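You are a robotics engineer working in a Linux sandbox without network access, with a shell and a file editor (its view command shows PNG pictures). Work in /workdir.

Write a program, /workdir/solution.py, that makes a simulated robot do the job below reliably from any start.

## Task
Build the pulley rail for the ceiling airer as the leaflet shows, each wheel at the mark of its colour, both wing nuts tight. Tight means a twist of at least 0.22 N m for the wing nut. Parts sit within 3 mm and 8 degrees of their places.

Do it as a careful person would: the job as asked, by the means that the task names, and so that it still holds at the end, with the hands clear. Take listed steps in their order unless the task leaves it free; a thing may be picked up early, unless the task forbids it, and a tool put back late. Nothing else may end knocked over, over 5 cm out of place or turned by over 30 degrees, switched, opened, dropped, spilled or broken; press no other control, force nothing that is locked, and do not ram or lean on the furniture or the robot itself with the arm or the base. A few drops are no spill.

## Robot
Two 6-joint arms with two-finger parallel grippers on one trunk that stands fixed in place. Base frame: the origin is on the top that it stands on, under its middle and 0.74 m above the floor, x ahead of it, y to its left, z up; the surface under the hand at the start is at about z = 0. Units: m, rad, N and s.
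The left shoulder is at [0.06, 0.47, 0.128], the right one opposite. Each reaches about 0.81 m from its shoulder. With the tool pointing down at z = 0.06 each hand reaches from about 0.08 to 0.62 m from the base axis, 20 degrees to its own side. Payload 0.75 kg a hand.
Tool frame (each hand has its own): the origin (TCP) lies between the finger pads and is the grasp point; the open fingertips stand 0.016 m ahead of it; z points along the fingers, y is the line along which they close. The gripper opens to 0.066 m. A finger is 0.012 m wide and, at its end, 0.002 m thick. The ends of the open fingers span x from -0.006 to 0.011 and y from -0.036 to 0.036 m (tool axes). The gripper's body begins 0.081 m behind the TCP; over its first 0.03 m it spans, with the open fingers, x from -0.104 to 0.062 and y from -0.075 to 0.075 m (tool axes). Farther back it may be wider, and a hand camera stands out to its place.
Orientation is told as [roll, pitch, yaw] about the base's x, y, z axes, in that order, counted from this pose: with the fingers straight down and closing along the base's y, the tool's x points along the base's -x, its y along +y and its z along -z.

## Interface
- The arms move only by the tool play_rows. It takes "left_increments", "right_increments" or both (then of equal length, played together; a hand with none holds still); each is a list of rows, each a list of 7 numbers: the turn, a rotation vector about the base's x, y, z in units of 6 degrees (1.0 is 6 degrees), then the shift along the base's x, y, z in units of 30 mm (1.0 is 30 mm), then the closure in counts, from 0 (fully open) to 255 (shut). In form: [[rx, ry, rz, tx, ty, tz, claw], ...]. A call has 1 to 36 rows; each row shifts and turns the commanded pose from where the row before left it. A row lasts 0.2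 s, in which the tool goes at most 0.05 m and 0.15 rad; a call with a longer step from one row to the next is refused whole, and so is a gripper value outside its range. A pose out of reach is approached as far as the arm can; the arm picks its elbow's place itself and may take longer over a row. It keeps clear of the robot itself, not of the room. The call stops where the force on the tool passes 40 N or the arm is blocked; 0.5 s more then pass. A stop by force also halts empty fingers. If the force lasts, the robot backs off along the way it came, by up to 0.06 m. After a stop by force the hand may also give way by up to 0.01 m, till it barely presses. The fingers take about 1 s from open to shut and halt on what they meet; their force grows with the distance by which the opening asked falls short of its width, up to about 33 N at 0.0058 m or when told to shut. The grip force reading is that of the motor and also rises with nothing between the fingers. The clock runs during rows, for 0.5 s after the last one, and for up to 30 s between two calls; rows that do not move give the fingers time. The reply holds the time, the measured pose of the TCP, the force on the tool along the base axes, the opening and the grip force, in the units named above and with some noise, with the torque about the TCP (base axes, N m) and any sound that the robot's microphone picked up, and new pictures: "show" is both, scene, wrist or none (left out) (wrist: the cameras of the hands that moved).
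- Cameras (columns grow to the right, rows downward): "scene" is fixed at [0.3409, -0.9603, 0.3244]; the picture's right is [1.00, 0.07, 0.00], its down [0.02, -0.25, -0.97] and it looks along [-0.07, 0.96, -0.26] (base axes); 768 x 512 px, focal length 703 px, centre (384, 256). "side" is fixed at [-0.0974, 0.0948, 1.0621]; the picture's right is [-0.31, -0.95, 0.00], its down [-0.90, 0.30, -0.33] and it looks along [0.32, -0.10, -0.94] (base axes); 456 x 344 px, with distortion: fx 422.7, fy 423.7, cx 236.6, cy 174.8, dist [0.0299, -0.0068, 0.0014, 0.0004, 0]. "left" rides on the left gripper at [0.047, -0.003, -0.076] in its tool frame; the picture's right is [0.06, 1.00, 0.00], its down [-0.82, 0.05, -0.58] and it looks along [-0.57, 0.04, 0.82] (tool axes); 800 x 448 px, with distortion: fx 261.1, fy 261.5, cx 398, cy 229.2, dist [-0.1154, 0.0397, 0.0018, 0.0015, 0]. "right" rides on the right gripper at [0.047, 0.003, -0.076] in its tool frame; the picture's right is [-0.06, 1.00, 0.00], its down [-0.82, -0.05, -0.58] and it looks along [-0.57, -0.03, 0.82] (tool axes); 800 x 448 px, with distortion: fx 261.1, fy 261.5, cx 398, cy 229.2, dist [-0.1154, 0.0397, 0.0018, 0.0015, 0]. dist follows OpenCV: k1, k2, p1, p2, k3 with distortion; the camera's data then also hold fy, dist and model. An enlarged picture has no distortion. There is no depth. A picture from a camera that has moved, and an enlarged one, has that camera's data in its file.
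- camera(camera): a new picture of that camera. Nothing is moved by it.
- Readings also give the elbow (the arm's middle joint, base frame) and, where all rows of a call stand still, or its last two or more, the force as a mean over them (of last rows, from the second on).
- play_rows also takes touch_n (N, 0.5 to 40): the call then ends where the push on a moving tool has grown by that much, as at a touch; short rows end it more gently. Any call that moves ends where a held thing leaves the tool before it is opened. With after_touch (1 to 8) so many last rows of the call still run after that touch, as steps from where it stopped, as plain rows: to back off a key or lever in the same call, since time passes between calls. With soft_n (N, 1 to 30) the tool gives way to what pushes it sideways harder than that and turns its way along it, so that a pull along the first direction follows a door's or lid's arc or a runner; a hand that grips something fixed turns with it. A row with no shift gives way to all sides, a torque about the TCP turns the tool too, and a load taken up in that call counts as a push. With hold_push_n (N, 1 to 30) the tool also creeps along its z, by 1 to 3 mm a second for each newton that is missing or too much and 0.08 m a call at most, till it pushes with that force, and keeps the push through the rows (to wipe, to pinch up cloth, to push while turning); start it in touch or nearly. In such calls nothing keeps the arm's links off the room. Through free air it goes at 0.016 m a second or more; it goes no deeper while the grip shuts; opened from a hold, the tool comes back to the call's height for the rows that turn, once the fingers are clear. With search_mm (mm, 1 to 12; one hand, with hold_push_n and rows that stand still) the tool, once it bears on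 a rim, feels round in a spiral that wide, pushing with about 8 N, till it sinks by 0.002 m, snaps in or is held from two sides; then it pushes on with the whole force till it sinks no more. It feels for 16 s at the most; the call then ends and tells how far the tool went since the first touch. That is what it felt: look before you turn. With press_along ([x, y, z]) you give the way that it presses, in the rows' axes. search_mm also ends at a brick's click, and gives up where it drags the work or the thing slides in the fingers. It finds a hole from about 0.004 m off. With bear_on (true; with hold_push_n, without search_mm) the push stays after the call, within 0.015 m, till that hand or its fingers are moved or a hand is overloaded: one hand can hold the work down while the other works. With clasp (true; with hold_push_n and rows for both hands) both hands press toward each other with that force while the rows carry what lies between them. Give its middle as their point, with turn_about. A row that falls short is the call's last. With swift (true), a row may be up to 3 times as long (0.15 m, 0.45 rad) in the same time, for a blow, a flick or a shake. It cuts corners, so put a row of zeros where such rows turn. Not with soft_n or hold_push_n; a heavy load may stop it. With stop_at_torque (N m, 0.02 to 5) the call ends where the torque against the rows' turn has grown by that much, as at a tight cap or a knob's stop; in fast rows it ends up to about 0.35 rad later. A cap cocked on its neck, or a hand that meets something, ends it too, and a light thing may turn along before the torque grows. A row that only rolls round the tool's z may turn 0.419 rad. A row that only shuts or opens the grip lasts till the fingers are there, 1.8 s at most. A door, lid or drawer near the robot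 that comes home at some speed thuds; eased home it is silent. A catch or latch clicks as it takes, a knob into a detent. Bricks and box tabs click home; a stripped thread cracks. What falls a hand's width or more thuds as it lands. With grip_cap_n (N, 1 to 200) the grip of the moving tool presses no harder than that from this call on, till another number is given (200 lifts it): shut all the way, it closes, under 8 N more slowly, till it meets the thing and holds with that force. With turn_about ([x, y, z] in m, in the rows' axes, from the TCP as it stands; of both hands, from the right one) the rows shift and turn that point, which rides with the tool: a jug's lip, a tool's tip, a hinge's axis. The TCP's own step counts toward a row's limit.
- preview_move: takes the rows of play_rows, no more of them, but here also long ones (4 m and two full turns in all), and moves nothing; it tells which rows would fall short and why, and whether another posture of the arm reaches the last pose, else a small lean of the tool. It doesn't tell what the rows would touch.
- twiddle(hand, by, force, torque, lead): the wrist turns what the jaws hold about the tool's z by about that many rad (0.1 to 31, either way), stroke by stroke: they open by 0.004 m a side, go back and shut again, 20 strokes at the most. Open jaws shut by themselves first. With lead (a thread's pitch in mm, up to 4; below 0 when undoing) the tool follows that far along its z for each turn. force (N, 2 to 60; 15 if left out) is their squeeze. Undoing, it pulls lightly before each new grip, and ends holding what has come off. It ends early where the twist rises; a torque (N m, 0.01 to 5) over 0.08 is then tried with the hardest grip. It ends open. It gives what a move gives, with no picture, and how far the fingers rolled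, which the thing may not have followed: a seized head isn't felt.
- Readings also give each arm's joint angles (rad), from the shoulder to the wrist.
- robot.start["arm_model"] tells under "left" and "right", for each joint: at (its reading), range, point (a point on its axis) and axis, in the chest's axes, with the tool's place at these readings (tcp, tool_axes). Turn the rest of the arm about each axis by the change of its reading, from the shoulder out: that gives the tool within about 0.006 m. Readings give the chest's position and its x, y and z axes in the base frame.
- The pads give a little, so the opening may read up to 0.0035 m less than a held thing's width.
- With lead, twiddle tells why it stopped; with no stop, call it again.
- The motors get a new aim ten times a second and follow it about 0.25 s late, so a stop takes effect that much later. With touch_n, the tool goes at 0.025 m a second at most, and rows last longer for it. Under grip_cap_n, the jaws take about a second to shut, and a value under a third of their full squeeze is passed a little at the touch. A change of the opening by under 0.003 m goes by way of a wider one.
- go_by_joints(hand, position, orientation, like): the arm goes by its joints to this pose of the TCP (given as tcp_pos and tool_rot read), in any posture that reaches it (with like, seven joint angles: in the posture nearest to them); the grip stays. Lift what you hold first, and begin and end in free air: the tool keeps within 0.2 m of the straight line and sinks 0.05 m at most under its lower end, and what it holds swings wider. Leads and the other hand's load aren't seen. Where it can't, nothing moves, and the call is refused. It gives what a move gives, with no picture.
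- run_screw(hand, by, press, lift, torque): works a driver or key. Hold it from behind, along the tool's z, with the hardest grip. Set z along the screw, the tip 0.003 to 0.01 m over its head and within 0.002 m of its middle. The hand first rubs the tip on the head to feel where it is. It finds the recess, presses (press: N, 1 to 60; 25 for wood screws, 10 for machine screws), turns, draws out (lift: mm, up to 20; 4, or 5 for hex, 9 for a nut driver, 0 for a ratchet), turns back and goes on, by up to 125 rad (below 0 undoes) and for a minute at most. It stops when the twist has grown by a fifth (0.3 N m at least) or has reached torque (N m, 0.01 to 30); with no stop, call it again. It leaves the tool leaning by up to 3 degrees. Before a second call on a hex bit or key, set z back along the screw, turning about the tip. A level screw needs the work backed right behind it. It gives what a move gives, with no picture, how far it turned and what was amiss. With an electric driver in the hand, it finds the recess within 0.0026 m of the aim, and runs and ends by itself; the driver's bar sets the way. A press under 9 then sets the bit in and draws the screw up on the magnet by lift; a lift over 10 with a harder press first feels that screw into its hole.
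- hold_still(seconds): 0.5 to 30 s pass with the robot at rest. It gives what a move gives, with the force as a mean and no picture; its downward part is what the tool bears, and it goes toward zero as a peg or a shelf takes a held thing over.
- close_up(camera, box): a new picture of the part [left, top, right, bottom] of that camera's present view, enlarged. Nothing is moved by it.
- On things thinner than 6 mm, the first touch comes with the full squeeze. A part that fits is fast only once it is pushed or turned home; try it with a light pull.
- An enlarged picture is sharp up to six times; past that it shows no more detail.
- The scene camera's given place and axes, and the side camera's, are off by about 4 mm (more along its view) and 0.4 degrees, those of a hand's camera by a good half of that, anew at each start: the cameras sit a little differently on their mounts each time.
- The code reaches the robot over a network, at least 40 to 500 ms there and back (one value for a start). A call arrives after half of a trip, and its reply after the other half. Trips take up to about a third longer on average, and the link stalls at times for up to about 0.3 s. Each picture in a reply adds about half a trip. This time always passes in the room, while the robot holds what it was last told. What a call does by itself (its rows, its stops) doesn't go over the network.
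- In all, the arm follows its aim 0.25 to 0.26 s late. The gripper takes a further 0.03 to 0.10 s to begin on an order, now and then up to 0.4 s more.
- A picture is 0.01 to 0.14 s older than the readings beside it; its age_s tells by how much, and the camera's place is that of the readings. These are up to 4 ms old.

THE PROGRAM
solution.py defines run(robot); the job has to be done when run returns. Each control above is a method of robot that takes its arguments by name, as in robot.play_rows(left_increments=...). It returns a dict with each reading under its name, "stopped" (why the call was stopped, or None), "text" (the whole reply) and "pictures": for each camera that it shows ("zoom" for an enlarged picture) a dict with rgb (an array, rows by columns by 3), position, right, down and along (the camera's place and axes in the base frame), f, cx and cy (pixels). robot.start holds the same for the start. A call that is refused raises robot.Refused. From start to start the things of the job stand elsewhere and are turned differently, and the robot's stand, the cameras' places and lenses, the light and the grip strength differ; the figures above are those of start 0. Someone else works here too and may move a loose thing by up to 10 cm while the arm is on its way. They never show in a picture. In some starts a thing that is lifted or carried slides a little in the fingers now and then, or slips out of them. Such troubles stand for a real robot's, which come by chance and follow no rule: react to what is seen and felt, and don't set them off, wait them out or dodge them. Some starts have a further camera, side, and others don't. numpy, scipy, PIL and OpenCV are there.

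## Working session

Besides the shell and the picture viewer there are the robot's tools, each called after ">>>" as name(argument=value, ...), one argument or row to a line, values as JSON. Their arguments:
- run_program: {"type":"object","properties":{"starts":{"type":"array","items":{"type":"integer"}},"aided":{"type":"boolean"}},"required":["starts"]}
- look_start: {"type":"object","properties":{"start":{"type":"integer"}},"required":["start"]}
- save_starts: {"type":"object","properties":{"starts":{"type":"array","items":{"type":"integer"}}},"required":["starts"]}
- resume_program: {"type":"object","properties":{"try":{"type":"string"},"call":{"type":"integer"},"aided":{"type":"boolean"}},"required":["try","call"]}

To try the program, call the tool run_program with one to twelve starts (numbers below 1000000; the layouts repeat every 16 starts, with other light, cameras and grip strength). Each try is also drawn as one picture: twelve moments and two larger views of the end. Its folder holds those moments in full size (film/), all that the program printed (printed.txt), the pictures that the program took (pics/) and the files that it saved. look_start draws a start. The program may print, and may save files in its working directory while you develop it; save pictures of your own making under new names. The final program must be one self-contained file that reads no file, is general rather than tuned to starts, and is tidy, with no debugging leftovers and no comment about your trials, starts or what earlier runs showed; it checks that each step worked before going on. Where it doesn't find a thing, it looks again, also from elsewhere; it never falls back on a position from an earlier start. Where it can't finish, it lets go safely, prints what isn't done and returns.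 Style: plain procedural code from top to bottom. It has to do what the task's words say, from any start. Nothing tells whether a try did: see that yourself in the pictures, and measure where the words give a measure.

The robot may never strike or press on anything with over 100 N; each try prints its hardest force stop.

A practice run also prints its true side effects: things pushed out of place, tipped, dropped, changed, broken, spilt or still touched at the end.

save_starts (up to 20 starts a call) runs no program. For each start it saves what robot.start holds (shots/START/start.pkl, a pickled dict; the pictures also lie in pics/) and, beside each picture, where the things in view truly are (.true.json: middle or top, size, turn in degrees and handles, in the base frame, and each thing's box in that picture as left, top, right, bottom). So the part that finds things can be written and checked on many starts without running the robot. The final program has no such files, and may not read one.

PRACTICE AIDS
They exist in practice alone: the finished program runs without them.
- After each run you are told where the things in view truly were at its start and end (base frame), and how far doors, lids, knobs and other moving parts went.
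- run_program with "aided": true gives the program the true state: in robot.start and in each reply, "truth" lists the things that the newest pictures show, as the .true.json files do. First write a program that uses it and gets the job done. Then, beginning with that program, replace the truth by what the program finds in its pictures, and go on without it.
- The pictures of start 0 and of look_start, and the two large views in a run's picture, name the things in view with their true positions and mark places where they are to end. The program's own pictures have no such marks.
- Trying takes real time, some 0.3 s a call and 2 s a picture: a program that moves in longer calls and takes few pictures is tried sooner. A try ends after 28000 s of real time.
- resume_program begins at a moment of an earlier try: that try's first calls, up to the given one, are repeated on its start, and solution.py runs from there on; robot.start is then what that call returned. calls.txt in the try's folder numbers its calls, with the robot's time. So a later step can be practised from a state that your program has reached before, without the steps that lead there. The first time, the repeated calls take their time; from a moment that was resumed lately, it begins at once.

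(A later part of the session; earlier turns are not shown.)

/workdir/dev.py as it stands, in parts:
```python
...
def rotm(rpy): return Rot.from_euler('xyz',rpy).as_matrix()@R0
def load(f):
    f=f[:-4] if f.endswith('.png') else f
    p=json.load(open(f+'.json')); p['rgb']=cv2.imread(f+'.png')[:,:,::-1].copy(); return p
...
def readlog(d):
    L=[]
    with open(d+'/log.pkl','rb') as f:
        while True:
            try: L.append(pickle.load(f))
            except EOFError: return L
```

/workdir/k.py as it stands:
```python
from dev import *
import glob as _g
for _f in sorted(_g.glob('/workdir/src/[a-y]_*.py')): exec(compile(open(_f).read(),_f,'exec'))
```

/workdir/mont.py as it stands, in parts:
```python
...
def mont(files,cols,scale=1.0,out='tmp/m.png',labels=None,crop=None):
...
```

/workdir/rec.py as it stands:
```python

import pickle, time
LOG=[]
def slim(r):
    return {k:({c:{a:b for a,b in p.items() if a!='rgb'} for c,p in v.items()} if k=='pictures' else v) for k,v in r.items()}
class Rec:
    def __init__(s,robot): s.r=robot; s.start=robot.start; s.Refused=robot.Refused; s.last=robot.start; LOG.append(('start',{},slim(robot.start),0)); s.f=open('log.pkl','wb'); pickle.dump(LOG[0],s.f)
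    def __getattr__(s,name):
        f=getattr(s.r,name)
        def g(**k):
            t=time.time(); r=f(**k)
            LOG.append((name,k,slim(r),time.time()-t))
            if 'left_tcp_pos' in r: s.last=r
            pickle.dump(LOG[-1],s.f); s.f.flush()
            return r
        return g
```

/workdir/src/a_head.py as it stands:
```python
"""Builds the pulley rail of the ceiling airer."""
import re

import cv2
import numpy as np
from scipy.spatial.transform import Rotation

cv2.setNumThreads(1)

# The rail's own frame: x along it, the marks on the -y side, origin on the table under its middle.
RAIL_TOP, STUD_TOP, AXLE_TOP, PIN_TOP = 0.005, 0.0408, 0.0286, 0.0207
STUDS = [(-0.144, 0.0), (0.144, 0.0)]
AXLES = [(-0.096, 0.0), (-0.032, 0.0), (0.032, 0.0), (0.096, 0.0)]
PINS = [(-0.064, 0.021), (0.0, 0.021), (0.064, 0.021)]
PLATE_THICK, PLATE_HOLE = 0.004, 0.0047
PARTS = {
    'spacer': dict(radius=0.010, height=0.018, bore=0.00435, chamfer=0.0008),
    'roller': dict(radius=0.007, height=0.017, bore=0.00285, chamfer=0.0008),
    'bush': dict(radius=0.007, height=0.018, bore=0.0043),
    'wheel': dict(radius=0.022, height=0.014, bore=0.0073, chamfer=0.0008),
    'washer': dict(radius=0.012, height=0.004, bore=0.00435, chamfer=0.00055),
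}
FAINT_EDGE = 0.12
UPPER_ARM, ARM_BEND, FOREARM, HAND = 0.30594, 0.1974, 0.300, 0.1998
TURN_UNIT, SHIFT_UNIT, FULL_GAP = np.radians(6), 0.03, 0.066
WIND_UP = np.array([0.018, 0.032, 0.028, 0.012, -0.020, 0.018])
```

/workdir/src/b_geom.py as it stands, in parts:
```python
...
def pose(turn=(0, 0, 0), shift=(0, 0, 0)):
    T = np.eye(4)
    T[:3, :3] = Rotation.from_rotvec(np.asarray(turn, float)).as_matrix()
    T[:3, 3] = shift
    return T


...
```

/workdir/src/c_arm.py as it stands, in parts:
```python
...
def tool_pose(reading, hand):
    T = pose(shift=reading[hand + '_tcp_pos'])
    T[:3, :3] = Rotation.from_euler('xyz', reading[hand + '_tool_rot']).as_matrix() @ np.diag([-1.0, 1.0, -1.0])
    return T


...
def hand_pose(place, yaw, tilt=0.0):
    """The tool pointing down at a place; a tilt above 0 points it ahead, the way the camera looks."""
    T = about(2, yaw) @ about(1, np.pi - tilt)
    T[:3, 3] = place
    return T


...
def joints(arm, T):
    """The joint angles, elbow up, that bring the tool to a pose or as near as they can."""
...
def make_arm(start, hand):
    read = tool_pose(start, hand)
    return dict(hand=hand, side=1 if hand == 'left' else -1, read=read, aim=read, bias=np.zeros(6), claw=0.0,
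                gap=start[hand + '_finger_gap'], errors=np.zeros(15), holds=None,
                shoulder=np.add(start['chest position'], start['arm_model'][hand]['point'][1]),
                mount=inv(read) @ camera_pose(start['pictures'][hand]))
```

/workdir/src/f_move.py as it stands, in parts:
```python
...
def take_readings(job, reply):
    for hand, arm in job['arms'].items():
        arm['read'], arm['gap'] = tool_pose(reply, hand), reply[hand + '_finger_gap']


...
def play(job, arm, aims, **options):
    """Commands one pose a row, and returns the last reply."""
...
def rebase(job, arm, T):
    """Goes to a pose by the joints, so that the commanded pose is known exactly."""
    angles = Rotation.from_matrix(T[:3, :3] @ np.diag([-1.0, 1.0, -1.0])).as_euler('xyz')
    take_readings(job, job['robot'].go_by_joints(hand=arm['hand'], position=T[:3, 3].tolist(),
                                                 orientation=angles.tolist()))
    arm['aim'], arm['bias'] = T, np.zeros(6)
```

>>> run_program(
  starts=[0,1,2,3,4,5,6,7],
)

```text
start 0: the program ran to its end; ended at 57 s after 26 calls; force stops 0; side effects: none; picture: runs/007_start0/film.png
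truly, at the start (base frame, m): steel pulley rail middle [0.308, -0.046, 0.02], turned -92.0 degrees; white guide roller middle [0.205, -0.164, 0.009], turned 131.0 degrees; white guide roller middle [0.385, -0.408, 0.009], turned -20.0 degrees; white guide roller middle [0.476, -0.407, 0.009], turned 46.0 degrees; brass bush middle [0.179, 0.128, 0.009], turned -45.0 degrees; red pulley wheel middle [0.308, 0.182, 0.007], turned -115.0 degrees; brass bush middle [0.325, 0.286, 0.009], turned 27.0 degrees; yellow pulley wheel middle [0.069, 0.096, 0.007], turned -121.0 degrees; brass bush middle [0.237, 0.001, 0.009], turned 139.0 degrees; green pulley wheel middle [0.386, 0.319, 0.007], turned 168.0 degrees; brass bush middle [0.426, 0.15, 0.009], turned 123.0 degrees; blue pulley wheel middle [0.112, 0.234, 0.007], turned 12.0 degrees; teal cover plate middle [0.431, -0.078, 0.014], turned -90.0 degrees; black spacer middle [0.19, -0.252, 0.009], turned 164.0 degrees; orange fibre washer middle [0.432, -0.296, 0.016], turned -90.0 degrees; black spacer middle [0.215, -0.074, 0.009], turned -156.0 degrees
truly, at the end (base frame, m): steel pulley rail middle [0.308, -0.046, 0.02], turned -92.0 degrees; white guide roller middle [0.205, -0.164, 0.009], turned 131.0 degrees; white guide roller middle [0.385, -0.408, 0.009], turned -20.0 degrees; white guide roller middle [0.476, -0.407, 0.009], turned 46.0 degrees; brass bush middle [0.179, 0.128, 0.009], turned -45.0 degrees; red pulley wheel middle [0.308, 0.182, 0.007], turned -115.0 degrees; brass bush middle [0.325, 0.286, 0.009], turned 27.0 degrees; yellow pulley wheel middle [0.069, 0.096, 0.007], turned -121.0 degrees; brass bush middle [0.237, 0.001, 0.009], turned 139.0 degrees; green pulley wheel middle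 [0.386, 0.319, 0.007], turned 168.0 degrees; brass bush middle [0.426, 0.15, 0.009], turned 123.0 degrees; blue pulley wheel middle [0.112, 0.234, 0.007], turned 12.0 degrees; teal cover plate middle [0.431, -0.078, 0.014], turned -90.0 degrees; black spacer middle [0.19, -0.252, 0.009], turned 164.0 degrees; orange fibre washer middle [0.432, -0.296, 0.016], turned -90.0 degrees; black spacer middle [0.215, -0.074, 0.009], turned -156.0 degrees

start 1: the program ran to its end; ended at 312 s after 137 calls; force stops 0; side effects: none; picture: runs/007_start1/film.png
truly, at the start (base frame, m): steel pulley rail middle [0.302, -0.05, 0.02], turned -90.0 degrees; white guide roller middle [0.363, -0.133, 0.009], turned 99.0 degrees; white guide roller middle [0.298, -0.393, 0.009], turned -27.0 degrees; white guide roller middle [0.182, -0.419, 0.009], turned 0.0 degrees; brass bush middle [0.41, 0.271, 0.009], turned 137.0 degrees; red pulley wheel middle [0.395, 0.188, 0.007], turned -135.0 degrees; brass bush middle [0.235, -0.004, 0.009], turned 63.0 degrees; yellow pulley wheel middle [0.211, 0.19, 0.007], turned 32.0 degrees; brass bush middle [0.21, 0.057, 0.009], turned 31.0 degrees; green pulley wheel middle [0.324, 0.276, 0.007], turned -74.0 degrees; brass bush middle [0.365, -0.063, 0.009], turned -137.0 degrees; blue pulley wheel middle [0.122, 0.17, 0.007], turned 13.0 degrees; teal cover plate middle [0.43, -0.05, 0.014], turned -90.0 degrees; black spacer middle [0.217, -0.082, 0.009], turned -87.0 degrees; orange fibre washer middle [0.43, -0.268, 0.016], turned -90.0 degrees; black spacer middle [0.238, -0.278, 0.009], turned 168.0 degrees
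truly, at the end (base frame, m): steel pulley rail middle [0.302, -0.05, 0.02], turned -90.0 degrees; white guide roller middle [0.363, -0.133, 0.009], turned 99.0 degrees; white guide roller middle [0.298, -0.393, 0.009], turned -27.0 degrees; white guide roller middle [0.182, -0.419, 0.009], turned 0.0 degrees; brass bush middle [0.41, 0.271, 0.009], turned 137.0 degrees; red pulley wheel middle [0.395, 0.188, 0.007], turned -135.0 degrees; brass bush middle [0.235, -0.004, 0.009], turned 63.0 degrees; yellow pulley wheel middle [0.211, 0.19, 0.007], turned 32.0 degrees; brass bush middle [0.21, 0.057, 0.009], turned 31.0 degrees; green pulley wheel middle [0.324, 0.276, 0.007], turned -74.0 degrees; brass bush middle [0.365, -0.063, 0.009], turned -137.0 degrees; blue pulley wheel middle [0.122, 0.17, 0.007], turned 13.0 degrees; teal cover plate middle [0.43, -0.05, 0.014], turned -90.0 degrees; black spacer middle [0.217, -0.082, 0.009], turned -87.0 degrees; orange fibre washer middle [0.43, -0.268, 0.016], turned -90.0 degrees; black spacer middle [0.238, -0.278, 0.009], turned 168.0 degrees
l 0 1.0 | 1.5 | 1.2 | 3.1 | 1.9 [ 2.8 -1.2  3.  -1.5 -1.1 -0.6]
l 1 1.0 | 0.4 [ 2.6  1.1 -4.  -0.2 -0.2  0.3]
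l 2 1.7 | 2.2 | 1.2 | 2.0 | 1.2 [ 6.2  1.7 -2.  -0.2  1.  -1. ]
   drift [ 0.7  0.6 -9.7] [-1.8 -1.2  0.9  2.   0.7  2.5]
l 0 0.4 [-4.4 -3.1  1.   0.  -0.1  0.7]
l 1 2.2 | 0.6 | 2.2 | 1.1 | 0.9 [ 2.9  0.7  1.  -0.4 -0.6 -1.6]
l 2 2.2 | 1.2 | 1.5 | 2.0 | 0.6 [ 1.4 -5.8 -2.   0.1  0.4  0.5]
   drift [ 0.9 -1.2 -8.8] [-9.  -9.7  0.6  3.   1.1  5.9]
l 0 1.8 | 1.4 | 2.0 | 1.0 | 1.2 [ 0.4 -0.9  3.  -1.2  0.3  0.3]
l 1 1.7 | 0.6 | 2.0 | 0.4 [ 1.9  0.7 -5.   0.2 -0.3 -0.1]
l 2 2.0 | 0.8 | 0.5 [ 1.9  0.7 -2.  -0.2  0.4 -0.7]
   drift [ 0.  -0.1 -9.6] [-6.3 -0.9 -2.1  1.5  1.   2.2]
l 0 2.5 | 2.3 | 1.0 | 0.8 | 1.0 [ 2.2 -0.3  3.  -0.9  0.4 -0.8]
l 1 0.8 | 1.6 | 1.8 | 0.8 | 1.3 [ 2.3  3.3  2.  -1.2 -0.1 -1.5]
l 2 1.5 | 0.5 [-1.1 -1.6 -7.  -0.4  0.1 -0.4]
   drift [-0.4  0.2 -8.9] [-1.7 -5.3 -1.2  1.4  2.3  2.6]
r 0 2.4 | 1.6 | 0.8 | 1.3 | 1.0 [ 0.8 -1.8 -5.   0.3 -1.   0.5]
r 1 1.3 | 0.8 | 1.0 | 1.1 | 0.4 [ 2.6 -1.1  4.  -0.1 -0.1  0.9]
r 2 0.8 | 1.0 | 0.5 [ 0.  -0.   1.   0.4 -0.2  0.1]
   drift [-0.1  1.1 -9.7] [ 4.2 -3.1 -1.2  0.4  2.7  2.2]
r 0 2.0 | 1.0 | 1.3 | 0.9 | 0.9 [-3.7  6.  -2.  -0.1 -0.7 -0.2]
r 1 2.3 | 1.7 | 2.6 | 1.7 | 1.5 [ 0.8 -5.3 -1.  -0.5 -1.3  0.5]
r 2 1.6 | 0.6 | 1.4 | 0.9 | 0.6 [-1.5  2.4  1.   0.3 -0.5 -0.4]
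   drift [-1.1 -1.5 -8.9] [11.  -4.7 -1.3 -0.2  0.2  6.2]
r 0 1.3 | 1.9 | 2.2 | 0.6 | 3.2 [ 6.3 -0.3 -1.   3.1 -0.   1.4]
r 1 1.1 | 1.4 | 1.4 | 0.7 | 1.1 [ 1.1 -2.6 -1.  -0.3 -1.  -0.9]
r 2 1.0 | 0.7 | 0.9 | 1.9 | 0.6 [-0.8  3.5 -4.   0.5 -0.1  0.1]
   drift [-0.4 -0.4 -9.5] [ 7.  -0.6 -3.4 -2.8  0.8  3.4]
r 0 2.4 | 0.7 | 0.5 [-3.9  2.1 -2.  -0.2 -0.3 -0.3]
r 1 1.5 | 3.6 | 1.6 | 0.8 | 0.6 [ 2.8 -0.5  0.  -0.1 -0.6 -0.4]
r 2 0.6 | 2.0 | 0.9 | 1.2 | 0.5 [-1.6 -1.1 -3.   0.3  0.1 -1.1]
   drift [-0.8 -0.4 -9.5] [ 4.6 -9.7 -3.6 -1.5  3.9  4.1]

start 2: the program ran to its end; ended at 48 s after 26 calls; force stops 0; side effects: none; picture: runs/007_start2/film.png
truly, at the start (base frame, m): steel pulley rail middle [0.302, 0.0, 0.02], turned -90.0 degrees; white guide roller middle [0.219, -0.067, 0.009], turned -162.0 degrees; white guide roller middle [0.185, -0.338, 0.009], turned -56.0 degrees; white guide roller middle [0.087, -0.045, 0.009], turned -17.0 degrees; brass bush middle [0.369, -0.024, 0.009], turned 19.0 degrees; red pulley wheel middle [0.282, 0.281, 0.007], turned -118.0 degrees; brass bush middle [0.364, 0.253, 0.009], turned -147.0 degrees; yellow pulley wheel middle [0.126, 0.181, 0.007], turned -105.0 degrees; brass bush middle [0.548, 0.233, 0.009], turned -148.0 degrees; green pulley wheel middle [0.465, 0.302, 0.007], turned 68.0 degrees; brass bush middle [0.489, 0.233, 0.009], turned -136.0 degrees; blue pulley wheel middle [0.247, 0.39, 0.007], turned 125.0 degrees; teal cover plate middle [0.453, -0.002, 0.014], turned -93.0 degrees; black spacer middle [0.443, -0.35, 0.009], turned 106.0 degrees; orange fibre washer middle [0.442, -0.219, 0.016], turned -93.0 degrees; black spacer middle [0.203, -0.197, 0.009], turned -11.0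 degrees
truly, at the end (base frame, m): steel pulley rail middle [0.302, 0.0, 0.02], turned -90.0 degrees; white guide roller middle [0.219, -0.067, 0.009], turned -162.0 degrees; white guide roller middle [0.185, -0.338, 0.009], turned -56.0 degrees; white guide roller middle [0.087, -0.045, 0.009], turned -17.0 degrees; brass bush middle [0.369, -0.024, 0.009], turned 19.0 degrees; red pulley wheel middle [0.282, 0.281, 0.007], turned -118.0 degrees; brass bush middle [0.364, 0.253, 0.009], turned -147.0 degrees; yellow pulley wheel middle [0.126, 0.181, 0.007], turned -105.0 degrees; brass bush middle [0.548, 0.233, 0.009], turned -148.0 degrees; green pulley wheel middle [0.465, 0.302, 0.007], turned 68.0 degrees; brass bush middle [0.489, 0.233, 0.009], turned -136.0 degrees; blue pulley wheel middle [0.247, 0.39, 0.007], turned 125.0 degrees; teal cover plate middle [0.453, -0.002, 0.014], turned -93.0 degrees; black spacer middle [0.443, -0.35, 0.009], turned 106.0 degrees; orange fibre washer middle [0.442, -0.219, 0.016], turned -93.0 degrees; black spacer middle [0.203, -0.197, 0.009], turned -11.0 degrees

start 3: the program ran to its end; ended at 57 s after 26 calls; force stops 0; side effects: none; picture: runs/007_start3/film.png
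truly, at the start (base frame, m): steel pulley rail middle [0.318, -0.049, 0.02], turned -83.0 degrees; white guide roller middle [0.089, -0.238, 0.009], turned -43.0 degrees; white guide roller middle [0.245, -0.308, 0.009], turned -161.0 degrees; white guide roller middle [0.355, -0.277, 0.009], turned 93.0 degrees; brass bush middle [0.229, -0.15, 0.009], turned 82.0 degrees; red pulley wheel middle [0.324, 0.183, 0.007], turned 106.0 degrees; brass bush middle [0.207, 0.17, 0.009], turned -12.0 degrees; yellow pulley wheel middle [0.135, -0.009, 0.007], turned -85.0 degrees; brass bush middle [0.5, 0.006, 0.009], turned -65.0 degrees; green pulley wheel middle [0.336, 0.262, 0.007], turned -113.0 degrees; brass bush middle [0.358, 0.324, 0.009], turned -144.0 degrees; blue pulley wheel middle [0.162, 0.259, 0.007], turned 94.0 degrees; teal cover plate middle [0.43, -0.05, 0.014], turned -90.0 degrees; black spacer middle [0.308, -0.277, 0.009], turned -15.0 degrees; orange fibre washer middle [0.43, -0.268, 0.016], turned -90.0 degrees; black spacer middle [0.509, -0.433, 0.009], turned -157.0 degrees
truly, at the end (base frame, m): steel pulley rail middle [0.318, -0.049, 0.02], turned -83.0 degrees; white guide roller middle [0.089, -0.238, 0.009], turned -43.0 degrees; white guide roller middle [0.245, -0.308, 0.009], turned -161.0 degrees; white guide roller middle [0.355, -0.277, 0.009], turned 93.0 degrees; brass bush middle [0.229, -0.15, 0.009], turned 82.0 degrees; red pulley wheel middle [0.324, 0.183, 0.007], turned 106.0 degrees; brass bush middle [0.207, 0.17, 0.009], turned -12.0 degrees; yellow pulley wheel middle [0.135, -0.009, 0.007], turned -85.0 degrees; brass bush middle [0.5, 0.006, 0.009], turned -65.0 degrees; green pulley wheel middle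 [0.336, 0.262, 0.007], turned -113.0 degrees; brass bush middle [0.358, 0.324, 0.009], turned -144.0 degrees; blue pulley wheel middle [0.162, 0.259, 0.007], turned 94.0 degrees; teal cover plate middle [0.43, -0.05, 0.014], turned -90.0 degrees; black spacer middle [0.308, -0.277, 0.009], turned -15.0 degrees; orange fibre washer middle [0.43, -0.268, 0.016], turned -90.0 degrees; black spacer middle [0.509, -0.433, 0.009], turned -157.0 degrees

start 4: the program ran to its end; ended at 55 s after 26 calls; force stops 0; side effects: none; picture: runs/007_start4/film.png
truly, at the start (base frame, m): steel pulley rail middle [0.309, -0.031, 0.02], turned -93.0 degrees; white guide roller middle [0.157, -0.335, 0.009], turned 56.0 degrees; white guide roller middle [0.061, -0.274, 0.009], turned 166.0 degrees; white guide roller middle [0.219, -0.249, 0.009], turned -132.0 degrees; brass bush middle [0.202, -0.093, 0.009], turned -98.0 degrees; red pulley wheel middle [0.223, 0.189, 0.007], turned -71.0 degrees; brass bush middle [0.206, 0.014, 0.009], turned -152.0 degrees; yellow pulley wheel middle [0.205, 0.076, 0.007], turned 169.0 degrees; brass bush middle [0.415, 0.16, 0.009], turned -143.0 degrees; green pulley wheel middle [0.316, 0.241, 0.007], turned -81.0 degrees; brass bush middle [0.196, 0.269, 0.009], turned 178.0 degrees; blue pulley wheel middle [0.098, 0.13, 0.007], turned 71.0 degrees; teal cover plate middle [0.43, -0.05, 0.014], turned -90.0 degrees; black spacer middle [0.146, -0.056, 0.009], turned 167.0 degrees; orange fibre washer middle [0.43, -0.268, 0.016], turned -90.0 degrees; black spacer middle [0.357, -0.44, 0.009], turned -56.0 degrees
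truly, at the end (base frame, m): steel pulley rail middle [0.309, -0.031, 0.02], turned -93.0 degrees; white guide roller middle [0.157, -0.335, 0.009], turned 56.0 degrees; white guide roller middle [0.061, -0.274, 0.009], turned 166.0 degrees; white guide roller middle [0.219, -0.249, 0.009], turned -132.0 degrees; brass bush middle [0.202, -0.093, 0.009], turned -98.0 degrees; red pulley wheel middle [0.223, 0.189, 0.007], turned -71.0 degrees; brass bush middle [0.206, 0.014, 0.009], turned -152.0 degrees; yellow pulley wheel middle [0.205, 0.076, 0.007], turned 169.0 degrees; brass bush middle [0.415, 0.16, 0.009], turned -143.0 degrees; green pulley wheel middle [0.316, 0.241, 0.007], turned -81.0 degrees; brass bush middle [0.196, 0.269, 0.009], turned 178.0 degrees; blue pulley wheel middle [0.098, 0.13, 0.007], turned 71.0 degrees; teal cover plate middle [0.43, -0.05, 0.014], turned -90.0 degrees; black spacer middle [0.146, -0.056, 0.009], turned 167.0 degrees; orange fibre washer middle [0.43, -0.268, 0.016], turned -90.0 degrees; black spacer middle [0.357, -0.44, 0.009], turned -56.0 degrees

start 5: the program ran to its end; ended at 242 s after 102 calls; force stops 0; side effects: none; picture: runs/007_start5/film.png
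truly, at the start (base frame, m): steel pulley rail middle [0.234, -0.079, 0.02], turned 88.0 degrees; white guide roller middle [0.447, -0.402, 0.009], turned 148.0 degrees; white guide roller middle [0.056, -0.331, 0.009], turned -100.0 degrees; white guide roller middle [0.501, -0.354, 0.009], turned -117.0 degrees; brass bush middle [0.088, 0.176, 0.009], turned 174.0 degrees; red pulley wheel middle [0.344, 0.071, 0.007], turned -122.0 degrees; brass bush middle [0.446, 0.269, 0.009], turned -5.0 degrees; yellow pulley wheel middle [0.27, 0.169, 0.007], turned -92.0 degrees; brass bush middle [0.508, 0.251, 0.009], turned 61.0 degrees; green pulley wheel middle [0.365, 0.28, 0.007], turned 44.0 degrees; brass bush middle [0.369, 0.166, 0.009], turned 41.0 degrees; blue pulley wheel middle [0.177, 0.155, 0.007], turned -74.0 degrees; teal cover plate middle [0.458, 0.009, 0.014], turned -88.0 degrees; black spacer middle [0.337, -0.233, 0.009], turned 27.0 degrees; orange fibre washer middle [0.466, -0.209, 0.016], turned -88.0 degrees; black spacer middle [0.211, -0.329, 0.009], turned 38.0 degrees
truly, at the end (base frame, m): steel pulley rail middle [0.234, -0.079, 0.02], turned 88.0 degrees; white guide roller middle [0.447, -0.402, 0.009], turned 148.0 degrees; white guide roller middle [0.056, -0.331, 0.009], turned -100.0 degrees; white guide roller middle [0.501, -0.354, 0.009], turned -117.0 degrees; brass bush middle [0.088, 0.176, 0.009], turned 174.0 degrees; red pulley wheel middle [0.344, 0.071, 0.007], turned -122.0 degrees; brass bush middle [0.446, 0.269, 0.009], turned -5.0 degrees; yellow pulley wheel middle [0.27, 0.169, 0.007], turned -92.0 degrees; brass bush middle [0.508, 0.251, 0.009], turned 61.0 degrees; green pulley wheel middle [0.365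, 0.28, 0.007], turned 44.0 degrees; brass bush middle [0.369, 0.166, 0.009], turned 41.0 degrees; blue pulley wheel middle [0.177, 0.155, 0.007], turned -74.0 degrees; teal cover plate middle [0.458, 0.009, 0.014], turned -88.0 degrees; black spacer middle [0.337, -0.233, 0.009], turned 27.0 degrees; orange fibre washer middle [0.466, -0.209, 0.016], turned -88.0 degrees; black spacer middle [0.211, -0.329, 0.009], turned 38.0 degrees
l 0 2.8 | 0.5 [-2.6 -1.1 -6.  -0.3 -0.3  0.2]
l 1 0.4 [-2.   3.  -1.  -0.   0.2  0.5]
l 2 0.5 | 0.4 [ 1.8 -0.8 -1.  -0.3  0.2 -0.4]
   drift [-0.2  0.1 -9.8] [-5.2 -4.6 -1.5  2.  -0.2  1.9]
l 0 2.6 | 0.5 [ 0.  -0.  -3.  -0.3  0.4  0. ]
l 1 1.7 | 0.9 | 1.1 | 0.5 [-0.5  1.9 -3.   0.3  0.3 -0.8]
l 2 0.3 [-0.2  1.   2.   0.2 -0.2  0.2]
   drift [-0.4  0.3 -9.6] [-7.7 -7.4  0.9  2.7  0.2  5.4]
l 0 1.9 | 0.4 [-0.  -0.  -4.   0.  -0.  -1.2]
l 1 0.4 [-2.6  1.1  1.  -0.1  0.3  0.5]
l 2 0.2 [-0.7  1.9 -3.   0.  -0.1 -0.1]
   drift [ 0.   0.2 -9.4] [-8.  -4.9  0.   2.1 -1.   2.5]
l 0 2.8 | 0.4 [-4.2 -0.7 -5.   0.1  0.1  0.8]
l 1 1.0 | 1.5 | 1.6 | 0.6 | 1.0 [-1.1 -1.6 -1.  -0.8 -0.7  0.1]
l 2 1.1 | 0.9 | 0.4 [-3.6  0.1  2.  -0.1  0.   0.9]
   drift [ 0.3 -0.1 -9.2] [-7.2 -9.1  1.8  3.1  2.5  3.1]
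r 0 2.5 | 0.3 [-0.8  1.8 -3.   0.1  0.2 -0.5]
r 1 0.6 | 0.5 [-3.4  2.9  6.  -0.2  0.2  0.6]
r 2 0.6 | 0.5 | 0.1 [-0.   0.  -1.   0.   0.1  0.1]
   drift [ 0.5  0.9 -9.5] [ 5.  -0.2 -0.6 -1.1  2.   2.6]
r 0 1.8 | 0.7 | 0.5 [ 0.5  1.9  1.   0.4 -0.1 -0.3]
r 1 0.5 | 0.7 | 0.8 | 0.6 | 0.7 [-0.  -0.  -1.  -0.6 -0.3 -0.6]
r 2 0.7 | 1.1 | 1.0 | 0.7 | 0.7 [ 1.9 -0.5 -5.   0.2  0.7  0.3]
   drift [-0.2  0.1 -8.9] [ 9.7 -4.7  0.3 -0.9  1.9  4.9]
r 0 1.9 | 0.9 | 0.4 [-0.7 -1.9 -3.  -0.4  0.2  0.3]
r 1 0.7 | 0.6 | 1.0 | 0.8 | 0.6 [ 0.7  1.9  3.  -0.1  0.5 -0.4]
r 2 1.0 | 0.4 [ 0.6 -1.3  3.  -0.2 -0.2  0.5]
   drift [-0.1  0.3 -8.8] [ 7.4 -1.6  3.6 -1.3  0.6  1.6]
r 0 2.1 | 0.9 | 0.6 | 0.9 | 1.1 [ 1.6  1.1  1.   0.7 -0.8  0.1]
r 1 0.6 | 1.3 | 1.0 | 0.9 | 2.2 [ 2.1  3.9 -3.  -1.7  1.3 -0.3]
r 2 0.9 | 0.4 [ 2.5  1.7  5.  -0.   0.3 -0.6]
   drift [ -0.4   1.  -10.8] [ 5.6 -2.1  0.6 -2.   3.6  1.4]

start 6: the program ran to its end; ended at 51 s after 26 calls; force stops 0; side effects: none; picture: runs/007_start6/film.png
truly, at the start (base frame, m): steel pulley rail middle [0.311, -0.006, 0.02], turned -89.0 degrees; white guide roller middle [0.173, -0.014, 0.009], turned 145.0 degrees; white guide roller middle [0.417, -0.347, 0.009], turned -169.0 degrees; white guide roller middle [0.246, -0.007, 0.009], turned 143.0 degrees; brass bush middle [0.152, -0.064, 0.009], turned -12.0 degrees; red pulley wheel middle [0.341, 0.219, 0.007], turned -99.0 degrees; brass bush middle [0.404, 0.241, 0.009], turned -72.0 degrees; yellow pulley wheel middle [0.188, 0.17, 0.007], turned 121.0 degrees; brass bush middle [0.4, 0.378, 0.009], turned 130.0 degrees; green pulley wheel middle [0.348, 0.301, 0.007], turned -112.0 degrees; brass bush middle [0.067, 0.21, 0.009], turned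 74.0 degrees; blue pulley wheel middle [0.229, 0.324, 0.007], turned 32.0 degrees; teal cover plate middle [0.451, -0.004, 0.014], turned -85.0 degrees; black spacer middle [0.161, -0.115, 0.009], turned 6.0 degrees; orange fibre washer middle [0.471, -0.221, 0.016], turned -85.0 degrees; black spacer middle [0.09, -0.159, 0.009], turned 63.0 degrees
truly, at the end (base frame, m): steel pulley rail middle [0.311, -0.006, 0.02], turned -89.0 degrees; white guide roller middle [0.173, -0.014, 0.009], turned 145.0 degrees; white guide roller middle [0.417, -0.347, 0.009], turned -169.0 degrees; white guide roller middle [0.246, -0.007, 0.009], turned 143.0 degrees; brass bush middle [0.152, -0.064, 0.009], turned -12.0 degrees; red pulley wheel middle [0.341, 0.219, 0.007], turned -99.0 degrees; brass bush middle [0.404, 0.241, 0.009], turned -72.0 degrees; yellow pulley wheel middle [0.188, 0.17, 0.007], turned 121.0 degrees; brass bush middle [0.4, 0.378, 0.009], turned 130.0 degrees; green pulley wheel middle [0.348, 0.301, 0.007], turned -112.0 degrees; brass bush middle [0.067, 0.21, 0.009], turned 74.0 degrees; blue pulley wheel middle [0.229, 0.324, 0.007], turned 32.0 degrees; teal cover plate middle [0.451, -0.004, 0.014], turned -85.0 degrees; black spacer middle [0.161, -0.115, 0.009], turned 6.0 degrees; orange fibre washer middle [0.471, -0.221, 0.016], turned -85.0 degrees; black spacer middle [0.09, -0.159, 0.009], turned 63.0 degrees

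start 7: the program ran to its end; ended at 48 s after 26 calls; force stops 0; side effects: none; picture: runs/007_start7/film.png
truly, at the start (base frame, m): steel pulley rail middle [0.302, -0.046, 0.02], turned -78.0 degrees; white guide roller middle [0.17, -0.324, 0.009], turned 33.0 degrees; white guide roller middle [0.379, -0.419, 0.009], turned -7.0 degrees; white guide roller middle [0.276, -0.291, 0.009], turned 162.0 degrees; brass bush middle [0.096, 0.326, 0.009], turned 47.0 degrees; red pulley wheel middle [0.356, 0.185, 0.007], turned -80.0 degrees; brass bush middle [0.293, 0.328, 0.009], turned 117.0 degrees; yellow pulley wheel middle [0.258, 0.197, 0.007], turned -113.0 degrees; brass bush middle [0.108, 0.032, 0.009], turned -41.0 degrees; green pulley wheel middle [0.429, 0.287, 0.007], turned 86.0 degrees; brass bush middle [0.662, 0.204, 0.009], turned 63.0 degrees; blue pulley wheel middle [0.177, 0.205, 0.007], turned -10.0 degrees; teal cover plate middle [0.443, -0.022, 0.014], turned -89.0 degrees; black spacer middle [0.27, -0.429, 0.009], turned -159.0 degrees; orange fibre washer middle [0.446, -0.24, 0.016], turned -89.0 degrees; black spacer middle [0.313, -0.369, 0.009], turned -154.0 degrees
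truly, at the end (base frame, m): steel pulley rail middle [0.302, -0.046, 0.02], turned -78.0 degrees; white guide roller middle [0.17, -0.324, 0.009], turned 33.0 degrees; white guide roller middle [0.379, -0.419, 0.009], turned -7.0 degrees; white guide roller middle [0.276, -0.291, 0.009], turned 162.0 degrees; brass bush middle [0.096, 0.326, 0.009], turned 47.0 degrees; red pulley wheel middle [0.356, 0.185, 0.007], turned -80.0 degrees; brass bush middle [0.293, 0.328, 0.009], turned 117.0 degrees; yellow pulley wheel middle [0.258, 0.197, 0.007], turned -113.0 degrees; brass bush middle [0.108, 0.032, 0.009], turned -41.0 degrees; green pulley wheel middle [0.429, 0.287, 0.007], turned 86.0 degrees; brass bush middle [0.662, 0.204, 0.009], turned 63.0 degrees; blue pulley wheel middle [0.177, 0.205, 0.007], turned -10.0 degrees; teal cover plate middle [0.443, -0.022, 0.014], turned -89.0 degrees; black spacer middle [0.27, -0.429, 0.009], turned -159.0 degrees; orange fibre washer middle [0.446, -0.24, 0.016], turned -89.0 degrees; black spacer middle [0.313, -0.369, 0.009], turned -154.0 degrees
```

```bash
cd /workdir; cat > t12.py <<'EOF'
from k import *
np.set_printoptions(precision=1)
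def aims(L):
    A={};out=[]
    for n,k,r,_ in L:
        if n=='go_by_joints': T=pose(shift=k['position']);T[:3,:3]=rotm(k['orientation']);A[k['hand']]=T
        if n=='play_rows':
            for h in('left','right'):
                if h+'_increments' in k:
                    for row in k[h+'_increments']:
                        p=A[h][:3,3]+np.array(row[3:6])*.03;A[h]=pose(np.array(row[:3])*TURN_UNIT)@A[h];A[h][:3,3]=p
                    out.append((h,A[h].copy(),r,k))
    return out
if __name__=='__main__':
 for st in(1,5):
  L=readlog(f'runs/007_start{st}')
  for h in('left','right'):
    arm=make_arm(L[0][2],h);s=-arm['side']
    G=[[]]
    for hh,A,r,k in aims(L):
        if hh!=h or 'show' in k or len(k[h+'_increments'])==1: continue
        if 'touch_n' in k: G.append([]);continue
        G[-1].append((joints(arm,A),joints(arm,tool_pose(r,h)),np.array(r[h+'_joint angles'])[[0,1,3,4,5,6]]*[s,1,1,s,1,s],(tool_pose(r,h)-A)[:3,3]))
    for g in G[:4]:
        qa,q,qj,d=map(np.array,zip(*g))
        print(st,h,len(g),'mean',(qj-qa).mean(0)*1e3,'sd',(qj-qa).std(0)*1e3,'ik-j',(q-qj).std(0)*1e3,'xyz',d.std(0)*1e3)
    if st==1 and h=='right':
        qa,q,qj,d=map(np.array,zip(*G[2]))
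        for a,b,c in zip(qa,qj,d): print((a-qa.mean(0))*1e3,(b-a)*1e3,c*1e3)
EOF
python3 t12.py
```

```text
1 left 12 mean [-5.4  6.1  1.7 -0.9 -1.4 -4.9] sd [2.4 3.1 3.6 1.7 3.  3.4] ik-j [0.7 0.6 0.6 1.1 1.  1. ] xyz [0.8 1.  0.8]
1 left 11 mean [-6.  12.6 -1.4 -2.8  1.5 -3.1] sd [1.9 3.9 5.1 2.5 2.2 2.1] ik-j [0.6 0.9 0.9 0.7 1.1 1. ] xyz [0.7 0.8 1. ]
1 left 12 mean [-5.6 11.3 -4.4  0.6  0.2 -5.4] sd [2.4 1.7 2.7 1.7 2.7 3.8] ik-j [0.5 0.4 0.5 0.9 0.7 1.2] xyz [0.8 0.4 0.6]
1 left 12 mean [-4.7  8.6 -1.3 -1.9  0.8 -4. ] sd [1.8 2.3 3.1 1.9 2.1 4.5] ik-j [0.5 0.9 1.3 0.9 1.  1.1] xyz [0.9 0.8 0.7]
1 right 13 mean [-4.5  3.8  5.1  0.7 -1.8 -7.5] sd [2.3 2.8 4.  1.  2.6 3. ] ik-j [0.6 0.9 0.9 0.9 0.9 1.1] xyz [0.7 0.7 0.9]
1 right 15 mean [-2.8  9.   6.5 -0.3 -3.1 -6.9] sd [2.3 4.2 7.7 1.8 5.  3.2] ik-j [0.8 0.8 0.8 0.6 1.  1. ] xyz [0.7 1.2 0.6]
1 right 15 mean [-5.3  6.4  3.9 -1.1 -3.5 -9.5] sd [3.6 3.4 3.  1.9 3.5 4.1] ik-j [0.6 0.9 0.5 0.8 1.1 1. ] xyz [1.  0.6 1.2]
1 right 13 mean [ -9.2  10.5  -0.8   0.4   0.5 -13. ] sd [1.8 2.5 3.9 1.2 2.4 2.7] ik-j [0.7 0.6 0.7 0.8 1.  0.9] xyz [0.7 0.8 0.7]
[  1.9 -10.    1.5  -2.8   3.7   1.6] [ 0.1  7.5  2.2 -1.1 -2.5 -1. ] [ 0.5 -0.9 -3.2]
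[ 0.8 -2.2  2.   1.7 -0.5 -2.3] [-2.8  1.8  7.7 -2.6  0.7 -6.1] [ 0.8 -2.6 -2. ]
[ 2.8  5.2 -2.1  1.9 -2.1  2.4] [ -9.9   3.3   2.8   2.2   0.3 -12.8] [ 2.9 -1.9 -1.9]
[ 9.7  2.7  1.6 -1.1 -3.   7.8] [ -9.8   1.8   4.1   0.2  -2.9 -16.2] [ 3.2 -2.1 -1.3]
[10.4  4.8  0.4 -0.8 -1.5 10.8] [ 1.5  3.8  5.3 -2.1 -2.4 -2.2] [-0.2 -2.  -3. ]
[-5.7  0.4  1.1  0.6 -3.4 -5. ] [-4.4  1.2  6.5  0.5 -2.5 -8.4] [ 1.1 -2.5 -1.8]
[-2.1  4.7 -0.8 -0.9 -1.9 -1.7] [-0.9  6.8  3.5 -4.9 -3.9 -6.7] [ 1.5 -1.2 -3.1]
[-4.4 -0.8  1.9  4.   0.4 -2.5] [ -7.6   4.3   3.8  -1.9  -2.2 -10.9] [ 2.6 -2.  -2.4]
[ 1.3  1.1  1.6  0.  -0.8  0.5] [ -4.4   7.5   6.   -3.9  -5.  -10.8] [ 2.2 -2.2 -4. ]
[-0.1 -0.9  0.7  1.8  0.1  0.7] [ -7.    9.4  -2.   -0.7   0.1 -13.1] [ 2.6 -1.1 -2.5]
[-2.3  0.1  2.5 -0.4 -4.3  0.4] [ -6.8   9.4   3.2   1.5  -4.5 -10.8] [ 1.7 -1.4 -4.5]
[-3.2 -1.1 -2.3 -2.3  1.9 -4.2] [ -5.9  12.7   7.9  -0.5 -13.7 -11.1] [ 2.  -1.1 -6.1]
[-3.8 -2.5 -4.6 -0.9  6.7 -3. ] [-3.3  7.   8.3 -2.  -8.5 -7.4] [ 1.4 -1.8 -4.2]
[-5.2  0.3 -5.6  0.6  5.9 -4.4] [-10.9   9.2  -0.7   0.6  -2.7 -12.9] [ 3.3 -0.8 -3.2]
[-0.1 -1.9  2.1 -1.6 -1.1 -1.1] [ -7.   10.5   0.6  -2.2  -2.7 -12.3] [ 2.6 -0.8 -3.4]
5 left 5 mean [-4.6  5.5  1.3 -1.5  1.4 -4.1] sd [1.2 0.6 0.7 1.8 1.5 2.9] ik-j [0.6 0.1 0.5 0.7 1.1 1.1] xyz [0.3 0.2 0.2]
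5 left 7 mean [-4.8 10.7  3.3 -3.1  0.6 -2. ] sd [1.2 1.9 3.  1.4 3.  1.3] ik-j [0.6 0.8 0.9 0.9 0.9 0.9] xyz [0.5 0.5 0.8]
5 left 4 mean [-3.2  6.3  3.1 -3.7  0.8  1.4] sd [1.2 0.9 1.5 1.2 1.4 3.2] ik-j [0.4 0.8 0.8 0.9 0.7 1.3] xyz [0.  0.2 0.4]
5 left 10 mean [-7.7  6.9  1.1 -1.2  2.4 -5.5] sd [1.9 1.6 2.3 2.4 3.3 2.8] ik-j [0.3 0.6 1.1 0.6 1.  0.8] xyz [0.3 0.6 0.6]
5 right 7 mean [-4.9  5.3  3.2 -2.2 -2.3 -4.8] sd [0.9 0.8 1.3 0.8 2.  2.3] ik-j [0.8 0.8 1.  0.6 0.7 0.8] xyz [0.2 0.2 0.4]
5 right 13 mean [-5.   6.9  6.2  0.1 -2.6 -4.9] sd [1.5 1.8 3.5 1.2 2.2 1.7] ik-j [0.7 0.8 1.  0.8 1.  1.2] xyz [0.4 0.6 0.6]
5 right 10 mean [-1.3  6.4 -2.  -2.   2.8 -0.5] sd [2.  1.8 2.5 2.2 2.2 2.9] ik-j [0.5 0.5 1.2 0.6 1.2 0.8] xyz [0.5 0.3 0.3]
5 right 12 mean [-6.4  6.4 -0.8 -1.7  1.8 -7.9] sd [1.8 2.2 2.2 2.  2.9 3.9] ik-j [0.6 0.7 1.2 1.  1.2 1.2] xyz [0.6 0.5 0.7]
```

```bash
cd /workdir; cp exp.py exp_survey.py; cat > exp.py <<'EOF'

def run(robot):
    robot=Rec(robot)
    job=dict(robot=robot,arms={h:make_arm(robot.start,h) for h in('left','right')})
    arm=job['arms']['right']
    G=hand_pose((.25,-.2,.12),0);rebase(job,arm,G)
    D={}
    def rec(t): D.setdefault(t,[]).append((arm['read']-arm['aim'])[:3,3]*1e3); pickle.dump(D,open('D.pkl','wb'))
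    up=lambda z,x=0,y=0:pose(shift=(x,y,z))@G
    for i in range(10):
        play(job,arm,[up(.025),up(.025),up(.012),G,G]);rec('cycle')
    for i in range(8):
        take_readings(job,robot.hold_still(seconds=1));rec('hold')
    for i in range(8):
        play(job,arm,[G]);rec('zero')
    for i in range(10):
        play(job,arm,[up(.025),up(.025),up(.012),G,G]+[up(-.001*k) for k in range(1,9)]);rec('slowend')
    for i in range(10):
        play(job,arm,[up(.025),up(.025),up(.008)]);play(job,arm,[up(.004),G],touch_n=8);rec('touchend')
    for i in range(24):
        play(job,arm,[up(-.001*i-.001)]);rec('mm')
    for i in range(20):
        play(job,arm,[up(-.024,x=.001*i+.001,y=-.001*i-.001)]);rec('side')
EOF
cat src/a_head.py src/b_geom.py src/c_arm.py src/f_move.py rec.py exp.py > solution.py
```

```text
(no output)
```

>>> run_program(
  starts=[1],
)

```text
start 1: the program ran to its end; ended at 134 s after 101 calls; force stops 0; side effects: none; picture: runs/008_start1/film.png
truly, at the start (base frame, m): steel pulley rail middle [0.302, -0.05, 0.02], turned -90.0 degrees; white guide roller middle [0.363, -0.133, 0.009], turned 99.0 degrees; white guide roller middle [0.298, -0.393, 0.009], turned -27.0 degrees; white guide roller middle [0.182, -0.419, 0.009], turned 0.0 degrees; brass bush middle [0.41, 0.271, 0.009], turned 137.0 degrees; red pulley wheel middle [0.395, 0.188, 0.007], turned -135.0 degrees; brass bush middle [0.235, -0.004, 0.009], turned 63.0 degrees; yellow pulley wheel middle [0.211, 0.19, 0.007], turned 32.0 degrees; brass bush middle [0.21, 0.057, 0.009], turned 31.0 degrees; green pulley wheel middle [0.324, 0.276, 0.007], turned -74.0 degrees; brass bush middle [0.365, -0.063, 0.009], turned -137.0 degrees;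 blue pulley wheel middle [0.122, 0.17, 0.007], turned 13.0 degrees; teal cover plate middle [0.43, -0.05, 0.014], turned -90.0 degrees; black spacer middle [0.217, -0.082, 0.009], turned -87.0 degrees; orange fibre washer middle [0.43, -0.268, 0.016], turned -90.0 degrees; black spacer middle [0.238, -0.278, 0.009], turned 168.0 degrees
truly, at the end (base frame, m): steel pulley rail middle [0.302, -0.05, 0.02], turned -90.0 degrees; white guide roller middle [0.363, -0.133, 0.009], turned 99.0 degrees; white guide roller middle [0.298, -0.393, 0.009], turned -27.0 degrees; white guide roller middle [0.182, -0.419, 0.009], turned 0.0 degrees; brass bush middle [0.41, 0.271, 0.009], turned 137.0 degrees; red pulley wheel middle [0.395, 0.188, 0.007], turned -135.0 degrees; brass bush middle [0.235, -0.004, 0.009], turned 63.0 degrees; yellow pulley wheel middle [0.211, 0.19, 0.007], turned 32.0 degrees; brass bush middle [0.21, 0.057, 0.009], turned 31.0 degrees; green pulley wheel middle [0.324, 0.276, 0.007], turned -74.0 degrees; brass bush middle [0.365, -0.063, 0.009], turned -137.0 degrees; blue pulley wheel middle [0.122, 0.17, 0.007], turned 13.0 degrees; teal cover plate middle [0.43, -0.05, 0.014], turned -90.0 degrees; black spacer middle [0.217, -0.082, 0.009], turned -87.0 degrees; orange fibre washer middle [0.43, -0.268, 0.016], turned -90.0 degrees; black spacer middle [0.238, -0.278, 0.009], turned 168.0 degrees
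```

```bash
cd /workdir; python3 -c "
import pickle,numpy as np
np.set_printoptions(precision=1,suppress=True,linewidth=200)
for k,v in pickle.load(open('runs/008_start1/D.pkl','rb')).items(): print(k);print(np.array(v).T)
"
```

```text
cycle
[[ 0.  -0.4  0.5  0.  -1.6  0.1 -1.  -1.5 -1.4 -1.6]
 [-2.1 -2.6 -1.3 -1.4 -1.3  0.6 -0.1 -1.2 -0.3 -0.6]
 [-0.3 -1.5 -1.5 -1.5 -1.5 -1.9 -1.8 -0.9 -2.9 -1.4]]
hold
[[-1.7 -1.8 -1.7 -1.8 -1.8 -1.9 -2.  -2. ]
 [-0.8 -0.9 -1.2 -1.3 -1.4 -1.6 -1.7 -1.8]
 [-1.6 -1.9 -2.1 -2.4 -2.6 -2.8 -2.9 -3.1]]
zero
[[-2.  -2.  -2.  -2.  -2.  -2.  -2.  -2. ]
 [-1.9 -1.9 -2.  -2.  -1.9 -2.  -2.  -2. ]
 [-3.1 -3.2 -3.3 -3.3 -3.5 -3.6 -3.6 -3.7]]
slowend
[[-0.9 -1.1 -0.7 -0.1 -0.7 -0.9 -0.9 -0.9 -0.8 -1.2]
 [-0.3 -1.6 -0.7 -0.7 -1.4 -1.7 -0.6 -0.6 -0.4 -1.2]
 [-1.3 -2.3 -2.  -0.9 -1.4 -1.9 -2.8 -2.2 -1.6 -2.6]]
touchend
[[-0.1 -0.7 -1.  -0.8 -0.8 -0.2 -0.6 -0.1  0.1 -0.8]
 [-0.3 -1.  -1.  -0.9 -0.6  0.1 -0.8 -1.5 -0.7 -1.2]
 [-1.5 -1.2 -3.  -1.8 -1.6 -2.7 -2.7 -2.3 -2.1 -1.5]]
mm
[[-1.2 -0.5 -0.6 -0.7 -0.3 -0.7 -0.5 -0.6 -0.8 -0.9 -0.8 -0.7 -0.8 -1.2 -0.7 -0.6 -0.8 -1.1 -0.6 -1.1 -0.5 -0.7 -1.  -0.2]
 [-1.4 -0.5 -0.6 -0.7 -0.7 -0.8 -0.7 -0.8 -0.8 -0.9 -1.2 -0.9 -0.7 -1.3 -0.9 -0.5 -0.9 -1.4 -1.  -1.2 -0.9 -1.1 -1.1 -0.3]
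 [-2.1 -2.6 -1.8 -2.  -2.3 -3.1 -3.  -2.9 -2.8 -2.1 -2.2 -2.3 -2.  -2.2 -1.9 -2.3 -2.2 -2.5 -2.3 -2.2 -2.3 -1.8 -1.5 -1.6]]
side
[[-1.4 -1.9 -2.9 -2.8 -2.7 -3.  -3.  -3.6 -2.6 -2.6 -2.9 -3.4 -3.6 -3.8 -3.1 -3.2 -2.3 -2.5 -2.9 -3.1]
 [ 0.4  0.   0.6  0.2  0.2  0.4  0.6  0.5 -0.2 -0.2 -0.1 -0.3 -0.2  0.3 -0.3  0.  -0.2 -0.3  0.2  0.6]
 [-1.9 -2.4 -2.8 -3.7 -3.8 -3.5 -3.8 -4.9 -5.1 -5.3 -5.5 -5.7 -5.5 -5.7 -5.7 -5.7 -6.2 -6.2 -6.1 -6.4]]
```

```bash
cd /workdir; python3 -c "
from dev import *
V=pickle.load(open('runs/007_start7/V.pkl','rb'))
mont([v[1]['rgb'][:,:,::-1] for v in V],3,.62,'tmp/m.png',labels=range(18))
"; cat src/a_head.py src/b_geom.py src/c_arm.py src/f_move.py rec.py exp_survey.py | sed 's/if abs(robot.start.*/if 0:/' > solution.py
```

```text
(no output)
```

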